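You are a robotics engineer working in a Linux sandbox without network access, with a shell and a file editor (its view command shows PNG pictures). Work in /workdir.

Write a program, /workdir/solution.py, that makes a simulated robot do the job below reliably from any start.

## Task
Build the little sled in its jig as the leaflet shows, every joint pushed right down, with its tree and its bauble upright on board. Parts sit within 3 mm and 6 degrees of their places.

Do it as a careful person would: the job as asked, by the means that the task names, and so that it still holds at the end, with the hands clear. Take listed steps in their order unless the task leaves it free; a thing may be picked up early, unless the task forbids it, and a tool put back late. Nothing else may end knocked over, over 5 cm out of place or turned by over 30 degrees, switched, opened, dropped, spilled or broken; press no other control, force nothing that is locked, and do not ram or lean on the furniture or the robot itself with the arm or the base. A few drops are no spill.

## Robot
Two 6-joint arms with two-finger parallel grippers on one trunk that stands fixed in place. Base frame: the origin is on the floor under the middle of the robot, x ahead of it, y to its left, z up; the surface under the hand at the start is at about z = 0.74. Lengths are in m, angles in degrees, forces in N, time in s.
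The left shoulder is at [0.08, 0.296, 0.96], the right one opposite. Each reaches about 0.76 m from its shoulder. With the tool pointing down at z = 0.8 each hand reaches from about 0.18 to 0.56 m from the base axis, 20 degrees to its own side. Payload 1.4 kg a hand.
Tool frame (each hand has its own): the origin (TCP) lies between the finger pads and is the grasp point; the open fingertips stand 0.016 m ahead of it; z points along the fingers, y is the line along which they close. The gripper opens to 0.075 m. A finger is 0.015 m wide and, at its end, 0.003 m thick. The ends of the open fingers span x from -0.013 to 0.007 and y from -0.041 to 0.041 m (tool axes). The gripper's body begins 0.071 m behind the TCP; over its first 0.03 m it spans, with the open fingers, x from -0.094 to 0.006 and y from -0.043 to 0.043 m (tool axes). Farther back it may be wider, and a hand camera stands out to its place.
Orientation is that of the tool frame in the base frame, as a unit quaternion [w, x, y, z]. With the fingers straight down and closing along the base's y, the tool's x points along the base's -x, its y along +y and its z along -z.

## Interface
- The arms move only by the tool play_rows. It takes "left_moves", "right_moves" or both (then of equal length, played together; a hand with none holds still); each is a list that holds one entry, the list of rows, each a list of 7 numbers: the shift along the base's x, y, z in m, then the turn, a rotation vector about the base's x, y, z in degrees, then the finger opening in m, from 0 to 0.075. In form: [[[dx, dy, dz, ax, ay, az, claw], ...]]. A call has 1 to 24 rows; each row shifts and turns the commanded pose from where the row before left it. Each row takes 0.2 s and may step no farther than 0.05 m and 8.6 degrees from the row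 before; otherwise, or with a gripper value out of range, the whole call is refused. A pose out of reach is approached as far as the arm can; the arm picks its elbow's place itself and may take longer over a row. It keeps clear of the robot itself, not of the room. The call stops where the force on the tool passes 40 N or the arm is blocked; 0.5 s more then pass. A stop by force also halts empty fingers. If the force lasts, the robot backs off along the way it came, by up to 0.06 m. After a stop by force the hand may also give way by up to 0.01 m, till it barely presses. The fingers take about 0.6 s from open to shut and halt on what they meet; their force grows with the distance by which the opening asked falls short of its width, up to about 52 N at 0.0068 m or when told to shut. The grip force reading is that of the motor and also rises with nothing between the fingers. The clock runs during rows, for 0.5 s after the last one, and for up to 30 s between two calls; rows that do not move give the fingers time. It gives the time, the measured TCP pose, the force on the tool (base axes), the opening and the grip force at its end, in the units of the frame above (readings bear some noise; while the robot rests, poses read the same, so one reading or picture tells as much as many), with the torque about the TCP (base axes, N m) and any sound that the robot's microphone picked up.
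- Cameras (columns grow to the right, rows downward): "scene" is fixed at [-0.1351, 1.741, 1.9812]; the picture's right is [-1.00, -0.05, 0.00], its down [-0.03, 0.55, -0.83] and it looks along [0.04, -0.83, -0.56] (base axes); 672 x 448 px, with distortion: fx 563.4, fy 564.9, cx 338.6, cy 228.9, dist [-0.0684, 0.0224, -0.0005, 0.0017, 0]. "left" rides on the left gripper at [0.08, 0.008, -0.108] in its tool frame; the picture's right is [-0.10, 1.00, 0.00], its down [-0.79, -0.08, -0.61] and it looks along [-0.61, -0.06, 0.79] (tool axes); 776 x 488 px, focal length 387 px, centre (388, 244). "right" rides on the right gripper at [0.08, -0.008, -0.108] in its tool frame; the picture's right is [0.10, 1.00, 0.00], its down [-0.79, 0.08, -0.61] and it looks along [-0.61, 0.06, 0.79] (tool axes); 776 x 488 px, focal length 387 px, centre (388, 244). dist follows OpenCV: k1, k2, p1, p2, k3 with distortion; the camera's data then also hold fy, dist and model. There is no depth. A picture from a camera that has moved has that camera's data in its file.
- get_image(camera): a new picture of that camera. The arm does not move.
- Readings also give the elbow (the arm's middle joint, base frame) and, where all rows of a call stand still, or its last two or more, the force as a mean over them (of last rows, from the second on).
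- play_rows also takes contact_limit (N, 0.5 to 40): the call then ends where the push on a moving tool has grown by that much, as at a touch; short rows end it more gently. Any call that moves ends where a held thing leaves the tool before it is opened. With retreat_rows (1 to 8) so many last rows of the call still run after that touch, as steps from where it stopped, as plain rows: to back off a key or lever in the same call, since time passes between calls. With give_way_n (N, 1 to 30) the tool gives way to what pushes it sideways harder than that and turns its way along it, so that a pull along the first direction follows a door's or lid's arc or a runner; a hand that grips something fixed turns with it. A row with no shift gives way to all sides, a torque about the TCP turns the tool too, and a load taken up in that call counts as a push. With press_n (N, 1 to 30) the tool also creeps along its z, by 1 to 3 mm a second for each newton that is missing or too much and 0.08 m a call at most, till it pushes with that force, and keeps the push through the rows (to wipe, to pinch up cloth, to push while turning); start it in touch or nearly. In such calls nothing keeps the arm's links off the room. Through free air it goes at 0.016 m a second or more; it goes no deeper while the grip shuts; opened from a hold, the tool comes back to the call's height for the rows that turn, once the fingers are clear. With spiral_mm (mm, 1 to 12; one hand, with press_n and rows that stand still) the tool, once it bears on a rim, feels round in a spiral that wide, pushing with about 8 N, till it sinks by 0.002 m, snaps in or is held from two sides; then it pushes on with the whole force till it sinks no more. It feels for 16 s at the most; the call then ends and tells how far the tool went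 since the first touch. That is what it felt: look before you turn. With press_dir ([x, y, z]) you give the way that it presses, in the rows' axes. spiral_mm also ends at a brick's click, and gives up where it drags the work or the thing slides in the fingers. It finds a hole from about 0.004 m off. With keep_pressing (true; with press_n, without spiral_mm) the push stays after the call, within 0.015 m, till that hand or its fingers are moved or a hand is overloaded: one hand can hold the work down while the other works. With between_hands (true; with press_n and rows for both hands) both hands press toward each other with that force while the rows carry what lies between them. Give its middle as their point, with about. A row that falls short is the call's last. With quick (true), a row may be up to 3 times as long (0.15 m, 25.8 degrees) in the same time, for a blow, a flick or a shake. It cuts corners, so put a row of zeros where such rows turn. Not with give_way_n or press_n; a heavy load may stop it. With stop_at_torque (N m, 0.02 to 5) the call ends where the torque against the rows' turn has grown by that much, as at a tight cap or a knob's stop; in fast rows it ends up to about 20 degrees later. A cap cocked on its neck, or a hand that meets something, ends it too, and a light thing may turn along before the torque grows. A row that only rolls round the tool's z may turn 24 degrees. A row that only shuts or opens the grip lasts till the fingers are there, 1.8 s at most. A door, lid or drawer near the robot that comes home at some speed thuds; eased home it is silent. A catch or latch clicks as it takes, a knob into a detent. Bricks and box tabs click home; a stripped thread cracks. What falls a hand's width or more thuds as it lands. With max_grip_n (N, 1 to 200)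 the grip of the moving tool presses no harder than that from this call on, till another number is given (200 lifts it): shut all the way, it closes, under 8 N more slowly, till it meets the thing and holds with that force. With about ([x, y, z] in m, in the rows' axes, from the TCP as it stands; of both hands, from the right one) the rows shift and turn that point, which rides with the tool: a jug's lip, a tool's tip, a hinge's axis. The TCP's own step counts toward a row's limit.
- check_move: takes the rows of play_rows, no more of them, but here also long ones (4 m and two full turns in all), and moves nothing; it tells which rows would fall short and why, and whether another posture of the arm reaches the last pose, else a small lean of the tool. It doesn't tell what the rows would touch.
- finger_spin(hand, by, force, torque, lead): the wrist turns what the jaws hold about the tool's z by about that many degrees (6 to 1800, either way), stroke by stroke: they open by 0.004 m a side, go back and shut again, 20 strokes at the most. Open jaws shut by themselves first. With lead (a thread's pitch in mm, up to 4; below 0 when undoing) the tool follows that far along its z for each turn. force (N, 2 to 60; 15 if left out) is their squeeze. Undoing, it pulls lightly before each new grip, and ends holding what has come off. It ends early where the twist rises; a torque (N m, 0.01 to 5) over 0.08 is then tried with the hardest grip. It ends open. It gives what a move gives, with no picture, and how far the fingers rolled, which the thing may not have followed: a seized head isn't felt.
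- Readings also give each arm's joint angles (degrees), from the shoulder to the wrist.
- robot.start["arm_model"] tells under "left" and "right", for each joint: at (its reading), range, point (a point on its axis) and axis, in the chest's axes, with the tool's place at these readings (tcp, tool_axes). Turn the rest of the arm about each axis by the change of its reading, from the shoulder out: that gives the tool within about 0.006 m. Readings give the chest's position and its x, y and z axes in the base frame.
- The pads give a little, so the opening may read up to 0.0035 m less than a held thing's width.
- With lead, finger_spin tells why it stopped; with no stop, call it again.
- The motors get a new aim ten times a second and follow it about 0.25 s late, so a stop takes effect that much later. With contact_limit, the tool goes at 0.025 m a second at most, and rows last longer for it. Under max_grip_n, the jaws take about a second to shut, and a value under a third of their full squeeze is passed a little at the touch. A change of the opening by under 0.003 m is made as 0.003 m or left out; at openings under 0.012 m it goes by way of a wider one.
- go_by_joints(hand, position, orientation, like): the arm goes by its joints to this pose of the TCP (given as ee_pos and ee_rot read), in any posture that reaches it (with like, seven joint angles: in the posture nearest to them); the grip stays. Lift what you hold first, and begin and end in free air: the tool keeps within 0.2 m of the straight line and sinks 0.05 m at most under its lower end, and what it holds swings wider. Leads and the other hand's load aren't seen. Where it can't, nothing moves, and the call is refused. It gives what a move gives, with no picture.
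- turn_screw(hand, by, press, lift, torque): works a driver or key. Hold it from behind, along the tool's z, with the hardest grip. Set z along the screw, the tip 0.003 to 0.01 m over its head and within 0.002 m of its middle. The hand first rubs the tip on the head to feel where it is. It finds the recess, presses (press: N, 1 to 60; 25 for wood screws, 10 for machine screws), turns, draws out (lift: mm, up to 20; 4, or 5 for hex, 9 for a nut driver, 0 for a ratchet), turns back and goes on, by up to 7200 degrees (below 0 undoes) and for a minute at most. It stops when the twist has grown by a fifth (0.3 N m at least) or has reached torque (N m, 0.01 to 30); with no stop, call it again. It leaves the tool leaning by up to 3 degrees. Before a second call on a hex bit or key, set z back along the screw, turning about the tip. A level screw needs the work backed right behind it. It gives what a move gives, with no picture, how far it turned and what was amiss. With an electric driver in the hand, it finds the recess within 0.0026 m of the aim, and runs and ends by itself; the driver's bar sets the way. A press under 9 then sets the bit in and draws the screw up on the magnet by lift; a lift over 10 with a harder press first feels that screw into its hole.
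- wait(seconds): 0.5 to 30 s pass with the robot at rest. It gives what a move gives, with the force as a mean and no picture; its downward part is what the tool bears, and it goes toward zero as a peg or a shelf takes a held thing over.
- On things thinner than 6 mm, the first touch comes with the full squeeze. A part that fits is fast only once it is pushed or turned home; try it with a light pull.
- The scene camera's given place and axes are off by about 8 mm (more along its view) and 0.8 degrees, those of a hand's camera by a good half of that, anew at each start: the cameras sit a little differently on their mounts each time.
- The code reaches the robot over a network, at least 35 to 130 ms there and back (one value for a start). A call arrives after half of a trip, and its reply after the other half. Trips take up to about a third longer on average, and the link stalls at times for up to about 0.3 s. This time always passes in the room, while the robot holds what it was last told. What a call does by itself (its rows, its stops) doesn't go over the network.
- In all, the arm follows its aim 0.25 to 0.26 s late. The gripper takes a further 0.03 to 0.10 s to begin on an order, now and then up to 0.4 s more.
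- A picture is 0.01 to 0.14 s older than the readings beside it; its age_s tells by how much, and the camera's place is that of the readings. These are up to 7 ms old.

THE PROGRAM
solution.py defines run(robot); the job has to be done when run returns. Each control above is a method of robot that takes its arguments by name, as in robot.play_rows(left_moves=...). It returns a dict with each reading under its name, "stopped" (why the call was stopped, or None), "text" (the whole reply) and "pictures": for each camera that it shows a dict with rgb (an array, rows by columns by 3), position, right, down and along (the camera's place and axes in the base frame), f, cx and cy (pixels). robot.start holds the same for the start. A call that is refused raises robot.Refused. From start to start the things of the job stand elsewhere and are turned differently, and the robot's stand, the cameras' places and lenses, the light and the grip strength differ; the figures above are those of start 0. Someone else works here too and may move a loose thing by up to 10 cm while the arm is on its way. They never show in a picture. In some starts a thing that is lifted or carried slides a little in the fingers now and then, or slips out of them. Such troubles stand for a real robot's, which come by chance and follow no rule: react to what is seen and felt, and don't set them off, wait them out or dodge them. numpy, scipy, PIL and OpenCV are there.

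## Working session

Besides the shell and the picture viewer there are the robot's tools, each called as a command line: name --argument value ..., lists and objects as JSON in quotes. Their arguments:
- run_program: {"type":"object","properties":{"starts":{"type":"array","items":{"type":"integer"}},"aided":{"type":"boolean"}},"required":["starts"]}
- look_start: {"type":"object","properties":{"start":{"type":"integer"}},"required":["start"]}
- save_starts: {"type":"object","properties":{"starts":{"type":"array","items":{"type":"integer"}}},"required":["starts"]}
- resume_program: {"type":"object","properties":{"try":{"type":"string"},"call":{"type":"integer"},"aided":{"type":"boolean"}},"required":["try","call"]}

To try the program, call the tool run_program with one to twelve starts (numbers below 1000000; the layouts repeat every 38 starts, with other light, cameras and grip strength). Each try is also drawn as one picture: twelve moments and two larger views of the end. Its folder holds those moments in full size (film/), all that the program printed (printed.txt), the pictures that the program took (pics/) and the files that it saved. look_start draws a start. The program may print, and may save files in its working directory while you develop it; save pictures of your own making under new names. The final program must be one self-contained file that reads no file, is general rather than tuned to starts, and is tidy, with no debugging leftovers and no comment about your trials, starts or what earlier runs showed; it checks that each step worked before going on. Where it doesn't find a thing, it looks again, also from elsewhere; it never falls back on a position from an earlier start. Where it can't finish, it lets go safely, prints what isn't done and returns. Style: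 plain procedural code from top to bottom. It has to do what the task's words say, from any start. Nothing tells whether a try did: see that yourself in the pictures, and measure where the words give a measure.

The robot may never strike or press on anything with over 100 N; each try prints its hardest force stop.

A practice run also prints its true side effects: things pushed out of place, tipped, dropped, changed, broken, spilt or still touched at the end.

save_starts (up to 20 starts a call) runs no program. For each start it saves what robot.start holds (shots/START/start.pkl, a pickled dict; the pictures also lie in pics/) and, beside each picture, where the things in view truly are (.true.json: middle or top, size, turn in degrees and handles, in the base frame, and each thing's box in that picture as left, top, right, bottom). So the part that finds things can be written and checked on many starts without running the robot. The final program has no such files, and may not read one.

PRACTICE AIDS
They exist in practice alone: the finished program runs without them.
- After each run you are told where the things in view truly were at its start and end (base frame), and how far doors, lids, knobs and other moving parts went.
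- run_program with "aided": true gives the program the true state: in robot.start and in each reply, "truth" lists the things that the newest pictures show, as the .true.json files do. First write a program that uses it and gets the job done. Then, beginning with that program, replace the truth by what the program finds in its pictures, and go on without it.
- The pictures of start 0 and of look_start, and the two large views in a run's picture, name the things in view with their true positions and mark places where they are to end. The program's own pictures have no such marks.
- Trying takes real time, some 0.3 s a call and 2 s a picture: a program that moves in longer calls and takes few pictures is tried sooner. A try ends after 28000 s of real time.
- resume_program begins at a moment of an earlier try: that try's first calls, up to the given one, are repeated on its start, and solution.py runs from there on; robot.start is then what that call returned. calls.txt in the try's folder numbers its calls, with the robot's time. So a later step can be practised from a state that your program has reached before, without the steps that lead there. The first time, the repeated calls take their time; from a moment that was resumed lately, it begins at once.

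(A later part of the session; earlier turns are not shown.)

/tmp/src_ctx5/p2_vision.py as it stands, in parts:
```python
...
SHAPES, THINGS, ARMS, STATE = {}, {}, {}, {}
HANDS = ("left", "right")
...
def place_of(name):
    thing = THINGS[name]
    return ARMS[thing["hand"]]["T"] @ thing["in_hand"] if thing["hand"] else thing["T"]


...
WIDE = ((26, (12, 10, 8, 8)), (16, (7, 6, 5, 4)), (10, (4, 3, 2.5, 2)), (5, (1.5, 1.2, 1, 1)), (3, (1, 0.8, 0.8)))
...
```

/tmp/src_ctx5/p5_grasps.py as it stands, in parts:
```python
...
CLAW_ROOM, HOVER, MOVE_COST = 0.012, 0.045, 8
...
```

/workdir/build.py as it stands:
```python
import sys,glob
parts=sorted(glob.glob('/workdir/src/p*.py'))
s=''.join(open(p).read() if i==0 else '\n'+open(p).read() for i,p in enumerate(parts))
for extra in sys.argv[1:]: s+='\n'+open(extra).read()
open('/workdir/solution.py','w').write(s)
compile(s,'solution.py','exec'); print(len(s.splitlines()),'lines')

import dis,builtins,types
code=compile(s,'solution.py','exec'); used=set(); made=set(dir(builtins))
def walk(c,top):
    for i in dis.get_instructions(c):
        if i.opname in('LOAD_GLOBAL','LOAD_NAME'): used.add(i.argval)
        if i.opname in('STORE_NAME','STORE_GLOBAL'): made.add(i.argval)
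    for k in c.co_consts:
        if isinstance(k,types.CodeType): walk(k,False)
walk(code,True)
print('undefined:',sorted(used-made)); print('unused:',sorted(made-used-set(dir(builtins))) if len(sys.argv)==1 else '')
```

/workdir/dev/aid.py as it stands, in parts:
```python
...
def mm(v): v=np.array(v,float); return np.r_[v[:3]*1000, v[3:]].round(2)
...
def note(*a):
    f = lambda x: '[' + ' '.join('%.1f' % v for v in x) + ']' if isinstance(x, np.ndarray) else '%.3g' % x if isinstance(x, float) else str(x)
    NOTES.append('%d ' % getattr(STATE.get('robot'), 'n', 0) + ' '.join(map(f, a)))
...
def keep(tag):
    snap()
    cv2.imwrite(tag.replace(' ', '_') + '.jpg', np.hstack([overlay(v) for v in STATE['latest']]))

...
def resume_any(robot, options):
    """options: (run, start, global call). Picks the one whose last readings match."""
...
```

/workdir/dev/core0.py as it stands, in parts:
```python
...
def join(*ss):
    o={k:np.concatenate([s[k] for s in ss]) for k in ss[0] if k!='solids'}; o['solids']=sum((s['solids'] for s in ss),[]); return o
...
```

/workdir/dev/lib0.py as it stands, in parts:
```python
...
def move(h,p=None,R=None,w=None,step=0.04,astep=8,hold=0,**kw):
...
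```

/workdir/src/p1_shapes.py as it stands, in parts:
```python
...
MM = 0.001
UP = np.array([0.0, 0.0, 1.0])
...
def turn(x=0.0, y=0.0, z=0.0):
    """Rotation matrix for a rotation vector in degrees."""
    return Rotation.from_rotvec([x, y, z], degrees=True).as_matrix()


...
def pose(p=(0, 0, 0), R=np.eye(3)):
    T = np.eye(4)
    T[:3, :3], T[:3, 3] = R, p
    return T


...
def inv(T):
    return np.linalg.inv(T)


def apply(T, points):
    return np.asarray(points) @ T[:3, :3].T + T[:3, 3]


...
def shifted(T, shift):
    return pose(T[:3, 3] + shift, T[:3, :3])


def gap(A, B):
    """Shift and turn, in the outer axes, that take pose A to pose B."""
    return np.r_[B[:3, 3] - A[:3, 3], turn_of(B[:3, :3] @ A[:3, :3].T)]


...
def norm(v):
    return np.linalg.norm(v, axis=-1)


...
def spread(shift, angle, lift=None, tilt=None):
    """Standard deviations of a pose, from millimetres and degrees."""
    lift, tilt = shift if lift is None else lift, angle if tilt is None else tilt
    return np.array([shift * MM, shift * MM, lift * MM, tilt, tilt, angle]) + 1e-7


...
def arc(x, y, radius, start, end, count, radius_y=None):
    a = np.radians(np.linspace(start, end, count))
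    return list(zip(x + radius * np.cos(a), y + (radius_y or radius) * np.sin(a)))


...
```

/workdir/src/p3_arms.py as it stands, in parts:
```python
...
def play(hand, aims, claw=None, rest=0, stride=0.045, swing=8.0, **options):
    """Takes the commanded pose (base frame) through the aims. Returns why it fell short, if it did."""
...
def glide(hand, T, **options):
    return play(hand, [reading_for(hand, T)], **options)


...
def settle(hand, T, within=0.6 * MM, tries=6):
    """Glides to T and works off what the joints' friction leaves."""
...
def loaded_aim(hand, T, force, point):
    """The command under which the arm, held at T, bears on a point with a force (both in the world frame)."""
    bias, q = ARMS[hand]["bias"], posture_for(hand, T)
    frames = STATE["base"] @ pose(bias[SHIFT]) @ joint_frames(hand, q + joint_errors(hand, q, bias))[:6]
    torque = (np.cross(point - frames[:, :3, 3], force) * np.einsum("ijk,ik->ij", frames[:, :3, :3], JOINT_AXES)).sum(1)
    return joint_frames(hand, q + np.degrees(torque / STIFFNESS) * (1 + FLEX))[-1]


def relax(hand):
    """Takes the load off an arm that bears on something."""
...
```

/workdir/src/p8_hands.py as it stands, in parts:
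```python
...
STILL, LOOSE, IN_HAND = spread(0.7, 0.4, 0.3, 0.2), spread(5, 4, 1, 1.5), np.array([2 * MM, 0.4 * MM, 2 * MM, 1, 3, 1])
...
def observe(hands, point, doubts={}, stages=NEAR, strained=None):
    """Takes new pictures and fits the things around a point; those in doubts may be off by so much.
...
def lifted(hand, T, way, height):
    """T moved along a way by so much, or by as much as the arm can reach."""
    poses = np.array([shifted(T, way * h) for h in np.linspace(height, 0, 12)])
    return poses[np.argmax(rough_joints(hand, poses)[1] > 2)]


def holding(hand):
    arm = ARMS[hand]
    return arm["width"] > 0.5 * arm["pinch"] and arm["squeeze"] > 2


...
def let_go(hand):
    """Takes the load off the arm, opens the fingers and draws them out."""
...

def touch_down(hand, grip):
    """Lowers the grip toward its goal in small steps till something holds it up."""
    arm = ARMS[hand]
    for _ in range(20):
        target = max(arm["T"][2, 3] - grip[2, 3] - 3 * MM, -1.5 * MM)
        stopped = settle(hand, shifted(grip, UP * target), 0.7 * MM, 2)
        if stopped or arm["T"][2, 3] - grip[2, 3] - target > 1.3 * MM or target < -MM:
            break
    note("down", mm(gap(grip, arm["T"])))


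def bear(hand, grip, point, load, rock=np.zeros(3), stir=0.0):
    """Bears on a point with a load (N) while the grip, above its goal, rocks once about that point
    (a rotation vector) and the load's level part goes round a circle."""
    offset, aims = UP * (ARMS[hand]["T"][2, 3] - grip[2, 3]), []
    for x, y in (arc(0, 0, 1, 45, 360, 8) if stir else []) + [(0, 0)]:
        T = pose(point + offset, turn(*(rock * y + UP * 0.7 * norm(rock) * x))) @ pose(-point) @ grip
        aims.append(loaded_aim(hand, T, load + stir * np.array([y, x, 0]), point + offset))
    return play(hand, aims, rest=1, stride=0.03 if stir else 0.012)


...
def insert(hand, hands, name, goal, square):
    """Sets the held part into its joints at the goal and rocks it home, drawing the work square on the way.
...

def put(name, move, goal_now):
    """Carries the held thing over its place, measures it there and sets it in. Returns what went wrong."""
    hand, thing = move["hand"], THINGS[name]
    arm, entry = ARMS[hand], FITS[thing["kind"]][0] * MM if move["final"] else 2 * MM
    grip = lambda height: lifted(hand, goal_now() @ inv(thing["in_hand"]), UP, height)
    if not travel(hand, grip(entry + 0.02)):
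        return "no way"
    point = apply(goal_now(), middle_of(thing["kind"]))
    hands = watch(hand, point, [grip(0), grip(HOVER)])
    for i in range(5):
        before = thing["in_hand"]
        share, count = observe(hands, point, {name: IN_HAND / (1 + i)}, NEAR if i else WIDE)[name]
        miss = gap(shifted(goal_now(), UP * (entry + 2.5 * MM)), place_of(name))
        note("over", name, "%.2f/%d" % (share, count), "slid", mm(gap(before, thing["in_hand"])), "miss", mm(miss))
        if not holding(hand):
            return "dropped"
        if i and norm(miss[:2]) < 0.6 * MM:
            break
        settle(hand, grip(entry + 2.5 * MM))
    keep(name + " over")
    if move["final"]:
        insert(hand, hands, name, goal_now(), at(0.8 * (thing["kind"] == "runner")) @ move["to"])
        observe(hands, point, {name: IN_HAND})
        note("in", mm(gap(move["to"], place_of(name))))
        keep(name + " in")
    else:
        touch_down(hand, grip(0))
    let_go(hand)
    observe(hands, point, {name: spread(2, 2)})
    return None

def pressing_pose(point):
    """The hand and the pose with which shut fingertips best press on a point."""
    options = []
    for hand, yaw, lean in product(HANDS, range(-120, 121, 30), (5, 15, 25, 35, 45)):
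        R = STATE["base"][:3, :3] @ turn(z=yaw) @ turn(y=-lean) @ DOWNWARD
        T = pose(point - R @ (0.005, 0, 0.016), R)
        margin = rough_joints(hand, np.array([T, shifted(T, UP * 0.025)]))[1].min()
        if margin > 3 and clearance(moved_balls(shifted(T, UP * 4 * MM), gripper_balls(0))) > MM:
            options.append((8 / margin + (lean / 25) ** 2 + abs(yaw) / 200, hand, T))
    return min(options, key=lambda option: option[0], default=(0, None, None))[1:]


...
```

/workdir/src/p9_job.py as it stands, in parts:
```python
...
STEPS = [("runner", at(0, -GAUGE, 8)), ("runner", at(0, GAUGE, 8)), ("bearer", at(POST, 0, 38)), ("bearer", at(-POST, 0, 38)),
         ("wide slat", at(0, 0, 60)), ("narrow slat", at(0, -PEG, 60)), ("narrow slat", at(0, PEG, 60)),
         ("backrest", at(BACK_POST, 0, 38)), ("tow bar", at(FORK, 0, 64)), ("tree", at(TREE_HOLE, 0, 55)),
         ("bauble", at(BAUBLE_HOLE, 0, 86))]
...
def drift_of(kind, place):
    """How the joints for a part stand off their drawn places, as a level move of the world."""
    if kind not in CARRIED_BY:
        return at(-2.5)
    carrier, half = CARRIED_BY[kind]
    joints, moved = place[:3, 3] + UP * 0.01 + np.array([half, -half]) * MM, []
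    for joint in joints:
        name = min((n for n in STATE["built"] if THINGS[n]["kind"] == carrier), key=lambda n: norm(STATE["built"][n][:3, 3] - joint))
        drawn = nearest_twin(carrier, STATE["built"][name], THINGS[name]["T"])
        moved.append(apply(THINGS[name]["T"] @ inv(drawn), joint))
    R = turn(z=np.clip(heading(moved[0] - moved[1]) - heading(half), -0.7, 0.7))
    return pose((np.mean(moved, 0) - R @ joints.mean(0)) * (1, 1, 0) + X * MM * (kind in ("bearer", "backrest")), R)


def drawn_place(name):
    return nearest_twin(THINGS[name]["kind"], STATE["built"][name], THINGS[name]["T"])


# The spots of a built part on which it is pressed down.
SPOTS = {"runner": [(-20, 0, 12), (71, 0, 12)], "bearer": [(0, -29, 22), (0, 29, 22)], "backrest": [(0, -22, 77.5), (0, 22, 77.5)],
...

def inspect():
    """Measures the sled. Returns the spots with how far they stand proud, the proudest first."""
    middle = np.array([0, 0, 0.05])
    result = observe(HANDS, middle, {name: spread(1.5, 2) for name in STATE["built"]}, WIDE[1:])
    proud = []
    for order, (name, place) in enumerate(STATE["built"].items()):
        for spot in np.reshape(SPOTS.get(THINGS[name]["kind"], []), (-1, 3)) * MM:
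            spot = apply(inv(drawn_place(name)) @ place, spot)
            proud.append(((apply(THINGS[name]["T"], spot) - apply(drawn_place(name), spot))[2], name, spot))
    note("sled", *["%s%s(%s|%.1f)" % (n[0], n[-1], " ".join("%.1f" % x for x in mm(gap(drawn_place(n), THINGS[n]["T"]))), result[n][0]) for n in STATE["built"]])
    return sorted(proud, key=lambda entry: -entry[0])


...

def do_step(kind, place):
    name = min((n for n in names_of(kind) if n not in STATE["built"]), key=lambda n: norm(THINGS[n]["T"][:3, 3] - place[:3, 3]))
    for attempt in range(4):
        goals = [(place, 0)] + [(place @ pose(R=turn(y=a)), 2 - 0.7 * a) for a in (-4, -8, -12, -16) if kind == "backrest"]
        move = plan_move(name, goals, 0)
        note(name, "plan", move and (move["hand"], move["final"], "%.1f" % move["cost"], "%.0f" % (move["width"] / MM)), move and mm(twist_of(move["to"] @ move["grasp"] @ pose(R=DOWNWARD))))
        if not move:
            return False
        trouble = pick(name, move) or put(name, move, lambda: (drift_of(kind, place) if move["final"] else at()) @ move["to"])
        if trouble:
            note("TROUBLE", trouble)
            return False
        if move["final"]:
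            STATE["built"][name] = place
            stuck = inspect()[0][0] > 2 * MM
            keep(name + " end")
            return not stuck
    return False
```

```bash
cd /workdir && python3 - <<'E'
p='src/p8_hands.py'; s=open(p).read()
a=s.index('def bear(hand, grip'); b=s.index('def put(name')
s=s[:a]+'''def bear(hand, grip, point, loads, rock=np.zeros(3)):
    """Bears on a point with one load (N) after the other, while the grip stays as high over its goal as
    it is and rocks once about that point (by a rotation vector)."""
    offset, aims = UP * (ARMS[hand]["T"][2, 3] - grip[2, 3]), []
    for load, (x, y) in zip(loads, arc(0, 0, 1, 45, 360, len(loads) - 1) + [(0, 0)]):
        T = pose(point + offset, turn(*(rock * y + UP * 0.7 * norm(rock) * x))) @ pose(-point) @ grip
        aims.append(loaded_aim(hand, T, load, point + offset))
    return play(hand, aims, rest=1, stride=0.022)


# How a part goes in: the point that stands for its joints, the height (mm) at which they may first touch and
# that under which they have found their way, the force with which it feels for that and the most that takes
# it home, and how it is rocked while it feels.
FITS = {"runner": (X * 30, 8, 5.5, 4, 7, 0.6 * Y), "bearer": (UP * 10, 20, 18.5, 3, 28, 1.0 * X),
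        "backrest": (UP * 10, 20, 18.5, 3, 28, 1.0 * X), "wide slat": (UP * 0, 10, 8.3, 3, 28, 1.0 * Y),
        "narrow slat": (UP * 0, 10, 8.3, 3, 28, 1.0 * Y), "tow bar": (UP * 0, 15, 11, 2, 8, 1.2 * X),
        "tree": (UP * 0, 11, 8.5, 3, 8, 1.5 * Y), "bauble": (UP * 0, 6, 4, 1.5, 1.5, 0 * Y)}
HOME = 0.7


def joint_of(kind, T):
    return apply(T, FITS[kind][0] * MM)


def joint_offset(hands, name, place, tag=()):
    """Measures how far (mm) the joints of the held part stand from their place."""
    thing = THINGS[name]
    result = observe(hands, joint_of(thing["kind"], place), {name: IN_HAND / 3}, strained=thing["hand"])
    joint = (joint_of(thing["kind"], place_of(name)) - joint_of(thing["kind"], place)) / MM
    note("  ", *tag, joint, mm(gap(place, place_of(name)))[3:], *[mm(gap(drawn_place(n), THINGS[n]["T"]))[[0, 2, 3] if THINGS[n]["kind"] == "runner" else [0, 1, 2]] for n in STATE["built"]][-3:], "%.2f" % result[name][0], "ADRIFT" * ARMS[thing["hand"]]["adrift"])
    return joint


def feel_in(hand, hands, name, goal):
    """Stirs and rocks the held part under a light push till it drops into its joints. Returns whether it did."""
    thing = THINGS[name]
    _, _, found, feel, _, rock = FITS[thing["kind"]]
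    side, force, last = np.zeros(2), 1.5, None
    for tries in range(14):
        joint = joint_offset(hands, name, goal, ("feel", np.r_[side, force]))
        if joint[2] < found or not holding(hand):
            break
        if tries:
            side = (side - (0.06 + 0.03 * force) * (2 * joint[:2] - last[:2])).clip(-1 - 0.25 * force, 1 + 0.25 * force)
            force = min(1.1 * force + 1, feel)
        stir, last = min(0.25 + 0.15 * tries, 1.5), joint
        loads = [np.r_[side + stir * np.array([y, x]), -force] for x, y in arc(0, 0, 1, 45, 360, 8) + [(0, 0)]]
        if bear(hand, goal @ inv(thing["in_hand"]), joint_of(thing["kind"], goal), loads, rock):
            break
    return joint[2] < found


def drive_home(hand, hands, name, place, ahead):
    """Pushes the held part down its joints, so much (mm) ahead of its place while that is still free. A snug
    joint makes the sled lean, so where the part stalls the push grows and sways it upright. Returns whether it got home."""
    thing, force, stalls, last = THINGS[name], 2.0, 0, np.inf
    most, point, loads = FITS[thing["kind"]][4], joint_of(thing["kind"], place), [np.zeros(3)]
    for _ in range(36):
        x, y, height = joint_offset(hands, name, place, ("drive", loads[-1], len(loads)))
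        stalls, last = (0 if last - height > 1 else stalls + 1), height
        home = height < HOME and abs(y) < 1.2
        if home and stalls > 1 or force == most and stalls > 3 or not holding(hand):
            break
        if stalls:
            force, stalls = min(1.12 * force + 0.8, most), stalls if force == most or home else 1
        along = (-ahead - x) / max(height - 11, 3) if height > 9 else 0.05 - 0.1 * x
        loads = [force * np.array([np.clip(along, -0.3, 0.4), np.clip(-0.12 * y, -0.35, 0.35) * min(1, 6 / force), -1])]
        if stalls and force > 4 and not home:
            loads = [loads[0] * (1, 0, 1) - Y * np.sign(y) * min(0.75 * force, 10) * min(0.4 + 0.3 * abs(y), 1)] * 2 + loads
        if bear(hand, place @ inv(thing["in_hand"]), point, loads):
            break
    return height < 2 * HOME


'''+s[b:]
s=s.replace('''FITS[thing["kind"]][0] * MM if move["final"]''','''FITS[thing["kind"]][1] * MM if move["final"]''')
a=s.index('    if move["final"]:\n        insert('); b=s.index('def pressing_pose')
s=s[:a]+'''    touch_down(hand, grip(0), FITS[thing["kind"]][2] * MM - MM if move["final"] else -1.5 * MM)
    if move["final"]:
        if not feel_in(hand, hands, name, goal_now()):
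            relax(hand)
            glide(hand, lifted(hand, arm["T"], UP, HOVER), stride=0.012)
            return "not in"
        drive_home(hand, hands, name, move["to"], 1.4 * (thing["kind"] == "bearer" and len(STATE["built"]) == 2))
        keep(name + " in")
    thing["T"] = seen = place_of(name)
    let_go(hand)
    thing["T"] = seen
    observe(hands, point, {name: spread(2, 2)})
    return None


'''+s[b:]
s=s.replace('''def touch_down(hand, grip):
    """Lowers the grip toward its goal in small steps till something holds it up."""''','''def touch_down(hand, grip, lowest):
    """Lowers the grip toward its goal in small steps, till something holds it up or it is at the lowest height."""''')
s=s.replace('''- 3 * MM, -1.5 * MM)
        stopped = settle(hand, shifted(grip, UP * target), 0.7 * MM, 2)
        if stopped or arm["T"][2, 3] - grip[2, 3] - target > 1.3 * MM or target < -MM:''','''- 3 * MM, lowest)
        stopped = settle(hand, shifted(grip, UP * target), 0.7 * MM, 2)
        if stopped or arm["T"][2, 3] - grip[2, 3] - target > 1.3 * MM or target == lowest:''')
a=s.index('def pressing_pose')
open('exp/press_old.py','w').write(s[a:])
s=s[:a].rstrip()+'\n'
open(p,'w').write(s)

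p='src/p9_job.py'; s=open(p).read()
s=s.replace('''+ X * MM * (kind in ("bearer", "backrest")), R)''','''- X * 2.3 * MM * (kind == "bearer" and len(STATE["built"]) == 2), R)''')
a=s.index('# The spots of a built part'); b=s.index('def do_step')
s=s[:a]+'''def inspect():
    """Measures the sled. Returns how far each built part stands from its place."""
    result = observe(HANDS, np.array([0, 0, 0.05]), {}, WIDE[1:])
    note("sled", *["%s%s(%s|%.1f)" % (n[0], n[-1], " ".join("%.1f" % x for x in mm(gap(drawn_place(n), THINGS[n]["T"]))), result[n][0]) for n in STATE["built"]])
    return {name: gap(drawn_place(name), THINGS[name]["T"]) for name in STATE["built"]}


'''+s[b:]
s=s.replace('''            STATE["built"][name] = place
            stuck = inspect()[0][0] > 2 * MM
''','''            stuck = THINGS[name]["T"][2, 3] - move["to"][2, 3] > 2 * MM
            STATE["built"][name] = place
            inspect()
''')
open(p,'w').write(s)
E
cat > exp/e18.py <<'E'
def go(robot):
    resume_any(robot, RESUMES)
    for kind, place in STEPS[len(STATE['built']):]:
        if not do_step(kind, place): break
    print(kind)
E
echo "RESUMES=[(31,11,94),(31,2,107),(31,3,198),(34,11,184)]" > exp/res.py
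python3 build.py dev/aid.py exp/res.py exp/e18.py
```

```text
1950 lines
undefined: []
unused: 
```

resume_program --try "034_start11" --call 184

```text
start 11: the program ran to its end; ended at 828 s after 647 calls; force stops 0; side effects: none; picture: runs/039_start11/film.png
truly, at the start (base frame, m): sled runner middle [0.398, 0.359, 0.778], turned -90.0 degrees; sled runner middle [0.398, 0.314, 0.778], turned -90.0 degrees; cross bearer middle [0.252, 0.269, 0.756], turned -176.0 degrees; cross bearer middle [0.393, 0.441, 0.76], turned -90.0 degrees; backrest middle [0.473, 0.441, 0.784], turned -90.0 degrees; narrow slat middle [0.292, 0.014, 0.756], turned -90.0 degrees; narrow slat middle [0.293, -0.106, 0.756], turned -90.0 degrees; wide slat middle [0.293, -0.046, 0.756], turned -90.0 degrees; tow bar middle [0.238, 0.117, 0.748], turned 160.0 degrees; small bauble middle [0.511, 0.065, 0.772], turned -128.0 degrees; mini yarn tree middle [0.512, -0.115, 0.777], turned -104.0 degrees; slat rest middle [0.293, -0.046, 0.746], turned -90.0 degrees; slotted rack middle [0.408, 0.399, 0.745], turned -90.0 degrees; ornament rack middle [0.438, 0.005, 0.748], turned -111.0 degrees; green mailer left inner wall middle [0.325, -0.276, 0.741], turned to -0.0 degrees (shut 90.0, open 0.0); leaflet middle [0.678, 0.201, 0.873], turned -94.0 degrees
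truly, at the end (base frame, m): sled runner middle [0.407, 0.219, 0.782], turned -90.0 degrees; sled runner middle [0.407, 0.139, 0.782], turned -90.0 degrees; cross bearer middle [0.472, 0.179, 0.795], turned 90.0 degrees; cross bearer middle [0.367, 0.179, 0.795], turned 90.0 degrees; backrest middle [0.509, 0.178, 0.819], turned -90.0 degrees; narrow slat middle [0.419, 0.137, 0.804], turned -90.0 degrees; narrow slat middle [0.42, 0.221, 0.803], turned -90.0 degrees; wide slat middle [0.419, 0.179, 0.804], turned -90.0 degrees; tow bar middle [0.304, 0.179, 0.804], turned 90.0 degrees; small bauble middle [0.511, 0.065, 0.772], turned -128.0 degrees; mini yarn tree middle [0.512, -0.115, 0.777], turned -104.0 degrees; slotted rack middle [0.408, 0.399, 0.745], turned -90.0 degrees; ornament rack middle [0.438, 0.005, 0.748], turned -111.0 degrees; slat rest middle [0.293, -0.046, 0.746], turned -90.0 degrees; leaflet middle [0.678, 0.201, 0.873], turned -94.0 degrees; name board middle [0.487, 0.64, 0.763], turned -90.0 degrees
truly, parts that move: green mailer left inner wall turns from 90 (shut) to 0 (open) degrees: -0 at the start, -0 to -0 on the way, -0 at the end; green mailer front wall turns from 90 (shut) to 0 (open) degrees: -0 at the start, -0 to -0 on the way, -0 at the end; green mailer left wall top turns from 90 (shut) to 0 (open) degrees: -0 at the start, -0 to -0 on the way, -0 at the end; green mailer left outer wall turns from 90 (shut) to 0 (open) degrees: -0 at the start, -0 to -0 on the way, -0 at the end
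resumed (34, 11) 184 miss 0.0006
tree
```

```bash
cd /workdir && grep -v " pick \| over " runs/039_start11/notes.txt | cut -c1-170
```

```text
185 bearer 2 plan ('left', True, '1.2', '8') [52.5 -0.0 59.0 0.0 0.0 -90.0]
200 width 0.0074 51.7
217 down [-0.2 0.1 18.0 0.1 0.2 0.0]
219    feel [0.0 0.0 1.5] [-0.4 -0.1 17.6] [0.1 0.2 -0.0] [0.1 0.0 0.0] [0.2 0.1 -0.0] 0.89 
221    drive [0.0 0.0 0.0] 1 [-2.6 -0.1 17.6] [0.1 0.2 -0.1] [0.1 -0.0 0.0] [0.2 0.1 -0.0] 0.89 
224    drive [0.4 0.0 -2.0] 1 [-2.5 -1.9 15.7] [-0.2 0.4 -0.0] [0.1 0.1 1.9] [0.2 0.2 2.6] 0.89 
227    drive [0.5 0.5 -2.0] 1 [-2.5 -2.0 15.6] [-0.2 0.4 -0.0] [0.1 0.1 1.9] [0.2 0.2 2.6] 0.88 
230    drive [0.7 0.7 -3.0] 1 [-2.5 -2.0 15.5] [-0.2 0.4 -0.0] [0.1 0.1 2.0] [0.2 0.1 2.7] 0.89 
233    drive [1.0 1.0 -4.2] 3 [-2.5 -2.8 14.8] [-0.5 0.8 -0.1] [0.1 0.2 3.2] [0.2 0.2 3.7] 0.86 
236    drive [1.5 1.9 -5.5] 3 [-2.5 -2.8 14.8] [-0.5 0.5 -0.1] [0.2 0.2 3.2] [0.2 0.2 3.7] 0.88 
239    drive [2.0 2.0 -7.0] 3 [-2.4 -2.8 14.9] [-0.4 0.7 -0.1] [0.1 0.2 3.2] [0.2 0.2 3.7] 0.88 
242    drive [2.3 2.0 -8.6] 3 [-2.4 -2.9 14.8] [-0.4 0.6 -0.1] [0.1 0.2 3.2] [0.2 0.2 3.7] 0.88 
245    drive [2.9 2.1 -10.4] 3 [-2.4 -2.9 14.6] [-0.3 0.8 0.1] [0.1 0.2 3.3] [0.2 0.2 3.8] 0.87 
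248    drive [3.6 2.1 -12.5] 3 [-2.0 -2.9 12.8] [-0.4 0.6 0.1] [0.1 0.2 3.5] [0.2 0.2 3.8] 0.87 
251    drive [2.6 2.1 -12.5] 1 [-1.9 -2.9 12.4] [-0.3 0.6 0.1] [0.1 0.2 3.5] [0.2 0.2 3.8] 0.87 
254    drive [2.6 2.1 -14.8] 3 [-1.6 -2.6 9.4] [-0.1 0.4 -0.5] [-0.2 0.2 3.2] [0.2 0.1 3.4] 0.88 
257    drive [0.9 1.9 -14.8] 1 [-1.5 -2.7 9.3] [-0.1 0.6 -0.5] [-0.3 0.2 3.4] [0.2 0.1 3.5] 0.88 
260    drive [0.8 2.0 -17.4] 3 [-1.3 -0.6 8.2] [0.6 0.4 -0.5] [-1.1 0.1 0.2] [0.2 0.0 1.0] 0.84 
263    drive [3.1 0.4 -17.4] 1 [-1.1 -0.9 8.0] [0.5 0.3 -0.6] [-1.2 0.1 0.6] [0.2 0.0 1.3] 0.84 
266    drive [3.3 0.7 -20.3] 3 [-0.2 -1.5 0.2] [0.1 0.3 -0.7] [-0.7 0.1 2.4] [0.2 0.1 2.2] 0.81 
269    drive [1.5 1.1 -20.3] 1 [-0.2 -1.4 0.2] [-0.0 0.4 -0.7] [-0.6 0.2 2.4] [0.2 0.1 2.0] 0.81 
272    drive [1.6 1.0 -23.5] 3 [-0.2 -0.7 0.1] [-0.0 0.1 -0.7] [-0.6 0.1 0.9] [0.2 0.0 1.3] 0.84 
280 sled r1(-0.6 0.0 0.0 0.6 -0.0 -0.1|0.9) r2(0.2 0.0 0.0 1.4 -0.0 -0.0|0.9) b2(-0.2 -0.8 0.1 0.1 0.1 -0.5|0.8)
280 bearer 1 plan ('left', True, '2.1', '8') [-52.5 0.0 67.0 -0.0 -0.0 -90.0]
299 width 0.007 50.7
323 down [-0.1 0.1 18.4 0.1 -0.1 0.1]
325    feel [0.0 0.0 1.5] [-0.2 0.4 18.3] [0.2 0.0 0.1] [-0.7 0.1 0.6] [0.1 0.1 1.3] [-0.4 -0.6 0.3] 0.88 
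327    drive [0.0 0.0 0.0] 1 [-0.5 -0.2 18.3] [0.3 0.1 -0.5] [-0.7 0.0 0.6] [0.1 0.1 1.3] [-0.4 -0.6 0.3] 0.87 
330    drive [0.1 0.1 -2.0] 1 [-1.9 -0.9 16.5] [-0.2 0.3 -0.2] [-0.8 0.0 0.5] [0.0 -0.1 1.3] [-0.5 -0.6 0.1] 0.87 
333    drive [0.7 0.2 -2.0] 1 [-1.8 -0.9 16.5] [-0.2 0.3 -0.2] [-0.8 -0.0 0.5] [0.1 -0.1 1.3] [-0.4 -0.6 0.1] 0.88 
336    drive [1.0 0.3 -3.0] 1 [-1.7 -0.9 16.5] [-0.2 0.4 -0.2] [-0.8 -0.1 0.4] [0.1 -0.1 1.3] [-0.4 -0.6 0.0] 0.89 
339    drive [1.3 0.5 -4.2] 3 [-1.7 -1.0 16.4] [-0.1 0.5 -0.1] [-0.8 -0.0 0.3] [0.1 -0.1 1.4] [-0.4 -0.6 0.0] 0.88 
342    drive [1.8 0.6 -5.5] 3 [-1.7 -1.0 16.3] [-0.1 0.6 -0.1] [-0.8 -0.1 0.3] [0.1 -0.1 1.5] [-0.4 -0.6 -0.0] 0.87 
345    drive [2.2 0.7 -7.0] 3 [-1.3 -0.5 15.9] [-0.5 0.8 0.1] [-0.8 -0.0 -0.0] [0.1 -0.1 0.8] [-0.5 -0.3 0.4] 0.88 
348    drive [2.2 0.4 -8.6] 3 [-1.4 -1.0 13.9] [-0.7 0.2 -0.1] [-0.9 -0.1 0.8] [0.2 -0.1 1.6] [-0.5 -0.7 0.0] 0.86 
351    drive [3.4 0.7 -8.6] 1 [-1.4 -1.1 13.9] [-0.4 0.1 -0.1] [-0.9 -0.1 0.9] [0.2 -0.0 1.7] [-0.5 -0.8 0.0] 0.85 
354    drive [4.2 0.8 -10.4] 3 [-1.2 -1.2 13.6] [-0.1 0.6 -0.1] [-0.9 -0.0 1.0] [0.1 -0.0 1.9] [-0.5 -0.9 0.1] 0.84 
357    drive [5.0 0.9 -12.5] 3 [-0.1 -1.2 11.5] [-0.6 0.5 -0.5] [-0.7 -0.1 0.9] [0.2 -0.0 2.0] [-0.5 -0.9 0.1] 0.84 
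360    drive [0.5 0.9 -12.5] 1 [-0.5 -1.4 10.3] [-0.6 0.6 -0.4] [-0.8 -0.0 1.4] [0.2 0.3 1.7] [-0.6 -1.4 0.3] 0.84 
363    drive [2.0 1.0 -12.5] 1 [-0.5 -1.6 8.8] [-0.7 0.3 -0.3] [-0.9 -0.0 1.9] [0.1 0.5 2.9] [-0.7 -1.6 0.3] 0.85 
366    drive [1.3 1.1 -12.5] 1 [-0.5 -2.0 7.7] [-0.6 0.2 -0.3] [-0.9 0.0 2.5] [0.2 0.4 2.0] [-0.7 -1.9 0.5] 0.86 
369    drive [1.3 1.4 -12.5] 1 [-0.7 -1.8 5.4] [-0.7 0.5 -0.3] [-0.9 0.1 2.2] [0.0 0.3 3.0] [-0.7 -1.7 0.3] 0.85 
372    drive [1.5 1.3 -12.5] 1 [-0.6 -1.8 5.3] [-0.6 0.5 -0.3] [-0.9 0.1 2.3] [0.1 0.2 2.9] [-0.7 -1.7 0.3] 0.86 
375    drive [1.6 1.3 -14.8] 3 [-0.5 -1.9 3.9] [-0.5 0.4 -0.2] [-0.9 0.0 2.6] [0.2 0.3 1.3] [-0.7 -1.8 0.4] 0.84 
378    drive [1.5 1.3 -14.8] 1 [-0.5 -1.9 2.9] [-0.5 0.4 -0.3] [-0.9 0.0 2.8] [0.2 0.4 0.7] [-0.7 -1.8 0.5] 0.81 
381    drive [1.4 1.4 -14.8] 1 [-0.5 -2.0 2.3] [-0.6 0.3 -0.3] [-0.9 0.0 3.0] [0.2 0.4 1.9] [-0.7 -1.9 0.4] 0.83 
384    drive [1.8 1.4 -17.4] 3 [-0.4 -1.8 0.4] [-0.2 0.1 -0.3] [-0.7 0.1 2.6] [0.3 0.2 0.5] [-0.7 -1.6 0.4] 0.85 
387    drive [1.5 1.3 -17.4] 1 [-0.4 -1.8 0.4] [-0.2 0.0 -0.3] [-0.7 0.1 2.6] [0.3 0.2 0.6] [-0.7 -1.6 0.4] 0.85 
390    drive [1.8 1.3 -20.3] 3 [-0.3 -1.5 0.2] [-0.0 0.0 -0.3] [-0.6 0.0 2.0] [0.3 0.0 0.8] [-0.7 -1.3 0.4] 0.85 
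393    drive [1.8 1.1 -23.5] 3 [-0.2 -1.3 0.1] [-0.0 0.1 -0.3] [-0.4 -0.0 1.5] [0.2 -0.2 1.7] [-0.6 -1.1 0.2] 0.85 
396    drive [1.8 0.9 -27.1] 3 [-0.2 -1.2 0.0] [-0.1 0.4 -0.2] [-0.4 -0.1 1.3] [0.1 -0.2 2.3] [-0.6 -1.0 0.3] 0.85 
399    drive [1.9 0.9 -28.0] 3 [-0.1 -1.2 -0.0] [-0.0 0.2 -0.2] [-0.4 -0.1 1.3] [0.1 -0.2 2.3] [-0.6 -1.0 0.2] 0.85 
407 sled r1(-0.3 -0.2 0.0 1.4 0.1 -0.1|0.9) r2(0.1 0.1 0.0 2.1 0.1 -0.0|0.9) b2(-0.4 -1.0 0.4 -0.1 0.4 -0.3|0.8) b1(-0.1 -1.2 0.4 -0.1 0.4 -0.1|0.8)
407 wide slat plan ('left', True, '1.3', '32') [-0.9 0.0 73.0 -0.0 -5.0 0.0]
433 width 0.0308 51
449 down [0.3 0.2 8.3 0.2 -0.1 -0.2]
451    feel [0.0 0.0 1.5] [0.4 0.2 8.6] [0.2 -0.2 -0.2] [-0.1 0.3 2.3] [-0.5 -1.2 0.3] [-0.2 -1.2 0.3] 0.93 
454    feel [0.0 0.0 1.5] [-0.0 0.0 7.8] [-0.1 -0.1 0.0] [-0.1 0.3 2.3] [-0.5 -1.2 0.4] [-0.1 -1.2 0.3] 0.92 
456    drive [0.0 0.0 0.0] 1 [-0.2 -1.1 7.8] [-0.1 -0.2 0.1] [-0.1 0.3 2.3] [-0.5 -1.2 0.4] [-0.1 -1.2 0.3] 0.92 
459    drive [0.1 0.3 -2.0] 1 [-0.2 -1.1 7.7] [-0.1 -0.1 0.1] [-0.1 0.3 2.3] [-0.5 -1.2 0.4] [-0.1 -1.2 0.3] 0.91 
462    drive [0.2 0.4 -3.0] 1 [-0.2 -1.0 7.7] [-0.1 -0.1 0.1] [-0.1 0.2 2.3] [-0.5 -1.1 0.3] [-0.1 -1.2 0.2] 0.92 
465    drive [0.3 0.5 -4.2] 3 [-0.3 -1.0 5.4] [-0.2 -0.1 0.0] [-0.1 0.1 2.2] [-0.5 -1.1 0.3] [-0.2 -1.2 0.2] 0.92 
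468    drive [0.3 0.5 -4.2] 1 [-0.4 -1.0 5.4] [-0.2 -0.0 0.1] [-0.1 0.1 2.2] [-0.6 -1.3 0.3] [-0.2 -1.2 0.2] 0.92 
471    drive [0.5 0.7 -5.5] 3 [-0.3 -1.2 3.1] [-0.1 0.1 0.0] [-0.2 -0.0 2.3] [-0.6 -1.2 0.3] [-0.3 -1.2 0.2] 0.91 
474    drive [0.4 0.8 -5.5] 1 [-0.3 -1.1 1.4] [-0.0 0.1 0.0] [-0.2 -0.1 2.3] [-0.5 -1.1 0.1] [-0.3 -1.2 0.2] 0.90 
477    drive [0.5 0.8 -5.5] 1 [-0.4 -1.1 0.6] [0.1 0.2 0.1] [-0.3 0.0 2.2] [-0.6 -1.1 0.2] [-0.3 -1.2 0.2] 0.91 
480    drive [0.7 0.8 -7.0] 1 [-0.4 -1.1 0.5] [0.1 0.1 0.1] [-0.2 -0.0 2.2] [-0.5 -1.1 0.1] [-0.2 -1.2 0.2] 0.91 
488 sled r1(-0.5 -0.0 0.1 1.6 -0.1 -0.0|0.8) r2(-0.2 -0.1 0.1 2.2 0.1 -0.0|0.8) b2(-0.5 -1.1 0.1 0.0 0.2 -0.4|0.8) b1(-0.2 -1.3 0.2 0.0 0.1 -0.1|0.8) wt(-0.5 -1.2 0.6 0.2
488 narrow slat 2 plan ('left', True, '1.8', '20') [-0.0 -42.0 73.0 0.0 -0.0 0.0]
503 width 0.0191 51.1
516 down [0.2 0.5 7.6 -0.1 -0.0 0.2]
518    feel [0.0 0.0 1.5] [0.2 0.1 7.9] [-0.1 -0.1 0.2] [-0.4 -1.1 0.1] [-0.3 -1.3 0.3] [-0.2 -1.1 0.4] 0.91 
520    drive [0.0 0.0 0.0] 1 [-0.4 -1.0 7.9] [-0.1 -0.1 0.2] [-0.4 -1.0 0.1] [-0.4 -1.3 0.3] [-0.2 -1.1 0.3] 0.91 
523    drive [0.2 0.2 -2.0] 1 [-0.4 -1.1 7.7] [-0.1 -0.1 0.2] [-0.3 -1.1 0.1] [-0.3 -1.4 0.3] [-0.2 -1.2 0.3] 0.92 
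526    drive [0.3 0.4 -3.0] 1 [-0.3 -1.1 7.6] [-0.2 -0.1 0.2] [-0.3 -1.1 0.1] [-0.3 -1.4 0.2] [-0.4 -1.3 0.4] 0.91 
529    drive [0.4 0.6 -4.2] 3 [-0.4 -1.2 7.5] [-0.2 -0.1 0.2] [-0.3 -1.1 0.1] [-0.2 -1.4 0.2] [-0.3 -1.3 0.4] 0.91 
532    drive [0.5 0.8 -5.5] 3 [-0.8 -1.1 1.9] [-0.3 0.1 0.1] [-0.4 -1.0 0.1] [-0.2 -1.3 0.3] [-0.3 -1.1 0.6] 0.84 
535    drive [0.7 0.7 -5.5] 1 [-0.8 -1.2 0.1] [-0.2 0.1 0.1] [-0.3 -1.1 0.2] [-0.1 -1.3 0.2] [-0.5 -1.3 0.6] 0.92 
538    drive [0.7 0.8 -5.5] 1 [-0.7 -1.2 0.1] [-0.2 0.1 0.2] [-0.3 -1.1 0.2] [-0.1 -1.3 0.2] [-0.4 -1.3 0.7] 0.92 
541    drive [0.9 0.9 -7.0] 1 [-0.7 -1.2 0.1] [-0.2 0.1 0.2] [-0.3 -1.1 0.1] [-0.1 -1.3 0.2] [-0.4 -1.3 0.6] 0.92 
544    drive [1.0 0.9 -8.6] 3 [-0.5 -1.1 0.1] [-0.2 0.2 0.1] [-0.1 -1.1 0.1] [0.1 -1.3 0.2] [-0.2 -1.3 0.6] 0.92 
552 sled r1(-0.4 0.0 0.0 1.2 -0.0 -0.0|0.9) r2(0.1 0.2 -0.1 2.0 0.0 0.0|0.9) b2(-0.2 -0.8 0.2 0.1 -0.5 -0.4|0.9) b1(-0.0 -1.0 0.3 -0.1 -0.1 -0.1|0.8) wt(-0.4 -1.0 0.8 0.2
552 narrow slat 1 plan ('left', True, '1.6', '20') [-0.9 42.0 73.0 0.0 -5.0 0.0]
580 width 0.0191 51.1
606 down [-0.1 -0.5 7.6 -0.1 0.2 0.0]
608    feel [0.0 0.0 1.5] [-0.1 0.2 7.9] [-0.1 0.2 0.0] [-0.0 -0.8 0.2] [-0.3 -0.6 0.4] [-0.5 -0.5 0.2] 0.94 
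610    drive [0.0 0.0 0.0] 1 [-0.2 -0.6 7.9] [-0.1 0.2 0.1] [-0.0 -0.8 0.2] [-0.3 -0.6 0.4] [-0.5 -0.5 0.2] 0.94 
613    drive [0.1 0.1 -2.0] 1 [-0.2 -0.5 7.6] [-0.1 0.1 0.0] [-0.0 -0.7 0.2] [-0.3 -0.6 0.4] [-0.5 -0.4 0.2] 0.94 
616    drive [0.2 0.2 -3.0] 1 [-0.4 -0.3 6.6] [-0.1 -0.1 0.0] [-0.0 -0.5 0.2] [-0.4 -0.2 0.5] [-0.6 0.0 0.7] 0.87 
619    drive [0.4 0.1 -4.2] 3 [-0.3 1.3 5.1] [0.1 -0.0 0.1] [-0.1 0.5 1.0] [-0.4 1.4 1.4] [-0.1 1.6 2.5] 0.85 
622    drive [0.3 -0.6 -4.2] 1 [-0.1 -0.9 4.3] [-0.6 -0.1 0.1] [0.1 -0.7 0.1] [-0.2 -0.7 0.3] [-0.4 -0.5 0.1] 0.81 
625    drive [0.3 0.6 -5.5] 3 [-0.1 0.9 2.1] [0.2 0.1 0.1] [0.1 0.2 1.0] [-0.3 1.2 1.6] [-0.3 1.5 2.8] 0.81 
628    drive [0.3 -0.6 -5.5] 1 [-0.3 -0.7 0.1] [-0.2 -0.1 0.1] [-0.0 -0.8 0.4] [-0.3 -0.5 0.6] [-0.0 1.9 -1.2] 0.84 
631    drive [0.4 0.5 -5.5] 1 [-0.3 -0.7 -0.0] [-0.1 -0.1 0.0] [-0.0 -0.8 0.2] [-0.3 -0.4 0.5] [-0.5 -0.3 0.6] 0.83 
634    drive [0.6 0.5 -7.0] 1 [-0.3 -0.7 -0.0] [0.0 -0.1 0.0] [0.0 -0.8 0.2] [-0.3 -0.5 0.4] [-0.5 -0.4 0.4] 0.82 
642 sled r1(-0.3 0.0 -0.2 1.0 -0.1 0.0|0.9) r2(0.0 0.0 -0.2 1.8 0.1 -0.0|0.9) b2(-0.3 -0.7 0.0 0.2 -0.4 -0.2|0.8) b1(0.0 -1.0 0.2 -0.1 -0.1 -0.0|0.8) wt(-0.3 -0.8 0.5 0.1
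642 backrest plan ('left', True, '0.9', '8') [89.5 0.0 108.0 -0.0 0.0 90.0]
669 width 0.007 51.1
690 down [-0.5 0.2 18.1 0.0 0.0 -0.1]
692    feel [0.0 0.0 1.5] [-0.3 0.3 17.9] [0.1 0.0 0.0] [-0.1 -0.8 0.4] [-0.3 -0.6 0.1] [-0.1 -0.8 0.1] 0.91 
694    drive [0.0 0.0 0.0] 1 [-0.3 -0.7 17.8] [0.0 0.1 -0.4] [-0.1 -0.8 0.4] [-0.3 -0.6 0.1] [-0.1 -0.8 0.1] 0.92 
697    drive [0.1 0.2 -2.0] 1 [0.2 0.6 16.4] [0.3 -0.1 -0.0] [-0.2 -0.7 0.4] [-0.3 -0.6 0.1] [-0.1 -0.8 0.1] 0.93 
700    drive [-0.1 -0.1 -2.0] 1 [0.3 0.6 16.4] [0.3 -0.2 -0.0] [-0.2 -0.7 0.4] [-0.4 -0.6 0.1] [-0.1 -0.8 0.1] 0.92 
703    drive [-0.1 -0.2 -3.0] 1 [0.1 0.5 16.3] [0.4 -0.2 -0.0] [-0.2 -0.8 0.5] [-0.4 -0.6 0.1] [-0.1 -0.8 0.1] 0.92 
706    drive [-0.1 -0.3 -4.2] 3 [-0.1 0.4 15.8] [0.4 -0.2 -0.0] [-0.2 -0.7 0.4] [-0.4 -0.6 0.1] [-0.0 -0.8 0.1] 0.92 
709    drive [0.2 -0.3 -5.5] 3 [-0.1 -0.3 14.9] [0.2 -0.1 -0.1] [-0.2 -0.9 0.4] [-0.4 -0.8 0.1] [-0.1 -1.0 0.1] 0.92 
712    drive [0.1 0.2 -7.0] 3 [0.1 1.3 11.6] [0.6 0.1 0.0] [-0.1 0.2 1.0] [-0.3 0.4 1.3] [-0.1 0.1 -0.1] 0.90 
715    drive [-0.1 -0.9 -7.0] 1 [-0.1 0.2 9.8] [0.2 0.1 -0.0] [-0.1 -0.8 0.3] [-0.3 -0.7 -0.0] [-0.0 -0.8 -0.1] 0.89 
718    drive [0.1 -0.1 -7.0] 1 [0.0 0.1 8.5] [0.2 0.1 -0.1] [-0.1 -0.9 0.4] [-0.3 -0.8 0.1] [-0.0 -0.9 -0.0] 0.89 
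721    drive [0.3 -0.1 -7.0] 1 [0.0 0.1 8.0] [0.1 0.0 0.0] [0.0 -0.9 0.4] [-0.2 -0.8 0.1] [0.0 -0.9 -0.0] 0.90 
724    drive [0.4 -0.1 -8.6] 3 [0.1 -0.0 7.8] [0.1 0.1 -0.0] [0.1 -0.9 0.5] [-0.1 -0.8 0.2] [0.1 -1.0 0.0] 0.90 
727    drive [0.4 0.0 -10.4] 3 [0.1 -0.8 6.8] [-0.2 -0.1 0.0] [0.1 -0.8 0.4] [-0.1 -0.7 0.2] [0.1 -0.8 -0.0] 0.89 
730    drive [0.5 0.6 -12.5] 3 [0.1 2.1 -0.7] [0.1 0.3 0.1] [-0.1 -0.9 0.9] [-0.6 -0.8 -0.1] [-0.3 2.9 0.3] 0.84 
733    drive [0.5 -1.5 -12.5] 1 [0.1 1.9 -0.7] [-0.1 0.0 0.1] [0.0 0.7 1.9] [-0.7 0.8 -0.2] [-0.1 3.3 -0.2] 0.86 
736    drive [0.6 -1.3 -14.8] 3 [0.1 -0.3 -0.8] [-0.2 -0.2 0.0] [-0.1 0.6 1.2] [-0.3 0.6 2.0] [-0.1 0.7 -0.5] 0.87 
744 sled r1(-0.2 -0.0 -0.2 -0.4 0.1 0.0|0.9) r2(0.1 0.2 -0.1 0.6 0.0 0.0|0.9) b2(-0.1 -3.1 0.3 -0.3 -0.2 -0.3|0.4) b1(-0.1 -0.1 0.9 -1.3 0.2 -0.1|0.8) wt(-0.2 0.7 1.1 -0.
744 tow bar plan ('right', True, '3.5', '13') [-115.5 -4.8 77.2 15.7 -15.7 89.0]
762 width 0.0125 50.9
797 down [-0.0 -0.5 14.4 -0.4 -0.1 0.0]
798    feel [0.0 0.0 1.5] [0.3 -0.2 13.2] [-0.3 -0.3 0.1] [-0.2 -0.4 0.7] [0.5 0.3 0.7] [-0.0 0.1 -0.6] 0.59 
800    feel [0.0 0.0 1.5] [-0.3 1.2 7.0] [-0.2 0.1 0.0] [-0.7 -0.2 0.4] [-0.2 -0.1 -0.3] [-0.0 0.1 -0.6] 0.62 
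801    drive [0.0 0.0 0.0] 1 [-0.5 0.7 6.9] [-0.1 0.0 -0.3] [-0.8 -0.2 0.4] [-0.3 -0.3 -0.2] [-0.0 0.1 -0.6] 0.63 
803    drive [0.2 -0.2 -2.0] 1 [-0.7 1.5 5.0] [0.2 0.2 -0.1] [-0.9 0.5 0.6] [-0.6 -0.0 -0.1] [-0.0 0.1 -0.6] 0.63 
805    drive [0.2 -0.3 -2.0] 1 [-0.7 1.4 5.0] [0.3 0.1 0.0] [-0.9 0.5 0.5] [-0.5 0.1 -0.1] [-0.0 0.1 -0.6] 0.58 
807    drive [0.4 -0.5 -3.0] 1 [-0.7 1.0 4.3] [0.1 0.1 0.3] [-1.0 -0.1 0.3] [-0.5 -0.2 -0.2] [-0.0 0.1 -0.6] 0.57 
809    drive [0.5 -0.5 -4.2] 3 [-0.9 -0.3 2.5] [-0.6 0.4 0.2] [-1.2 -1.0 0.1] [-0.6 -0.5 0.2] [-0.0 0.1 -0.6] 0.65 
811    drive [0.6 0.2 -4.2] 1 [-0.8 1.6 -1.5] [-0.1 0.1 0.3] [-0.8 0.1 0.6] [-0.4 -0.5 -0.1] [-0.0 0.1 -0.6] 0.73 
813    drive [0.5 -0.8 -4.2] 1 [-0.9 1.7 -2.2] [0.0 0.1 0.3] [-0.9 0.3 0.4] [-0.5 -0.2 -0.0] [-0.0 0.1 -0.6] 0.73 
815    drive [0.8 -1.1 -5.5] 3 [-0.8 1.6 -2.6] [0.1 0.2 0.3] [-0.9 0.4 0.4] [-0.5 -0.1 0.0] [-0.0 0.1 -0.6] 0.72 
817    drive [0.9 -1.1 -7.0] 3 [-0.8 0.9 -2.9] [0.3 0.6 0.3] [-1.0 -0.1 0.3] [-0.4 -0.1 0.0] [-0.0 0.1 -0.6] 0.70 
824 sled r1(-0.3 0.0 -0.0 1.0 -0.1 -0.0|0.9) r2(-0.0 0.1 -0.1 1.4 -0.1 -0.1|0.9) b2(-0.4 -0.8 0.1 -0.1 -0.1 -0.1|0.8) b1(-0.3 -0.4 0.1 -0.2 0.3 0.0|0.8) wt(-0.4 -0.5 0.4 
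824 tree plan ('right', True, '2.9', '28') [-29.9 -2.3 88.2 13.1 -28.1 48.8]
831 TROUBLE no way
```

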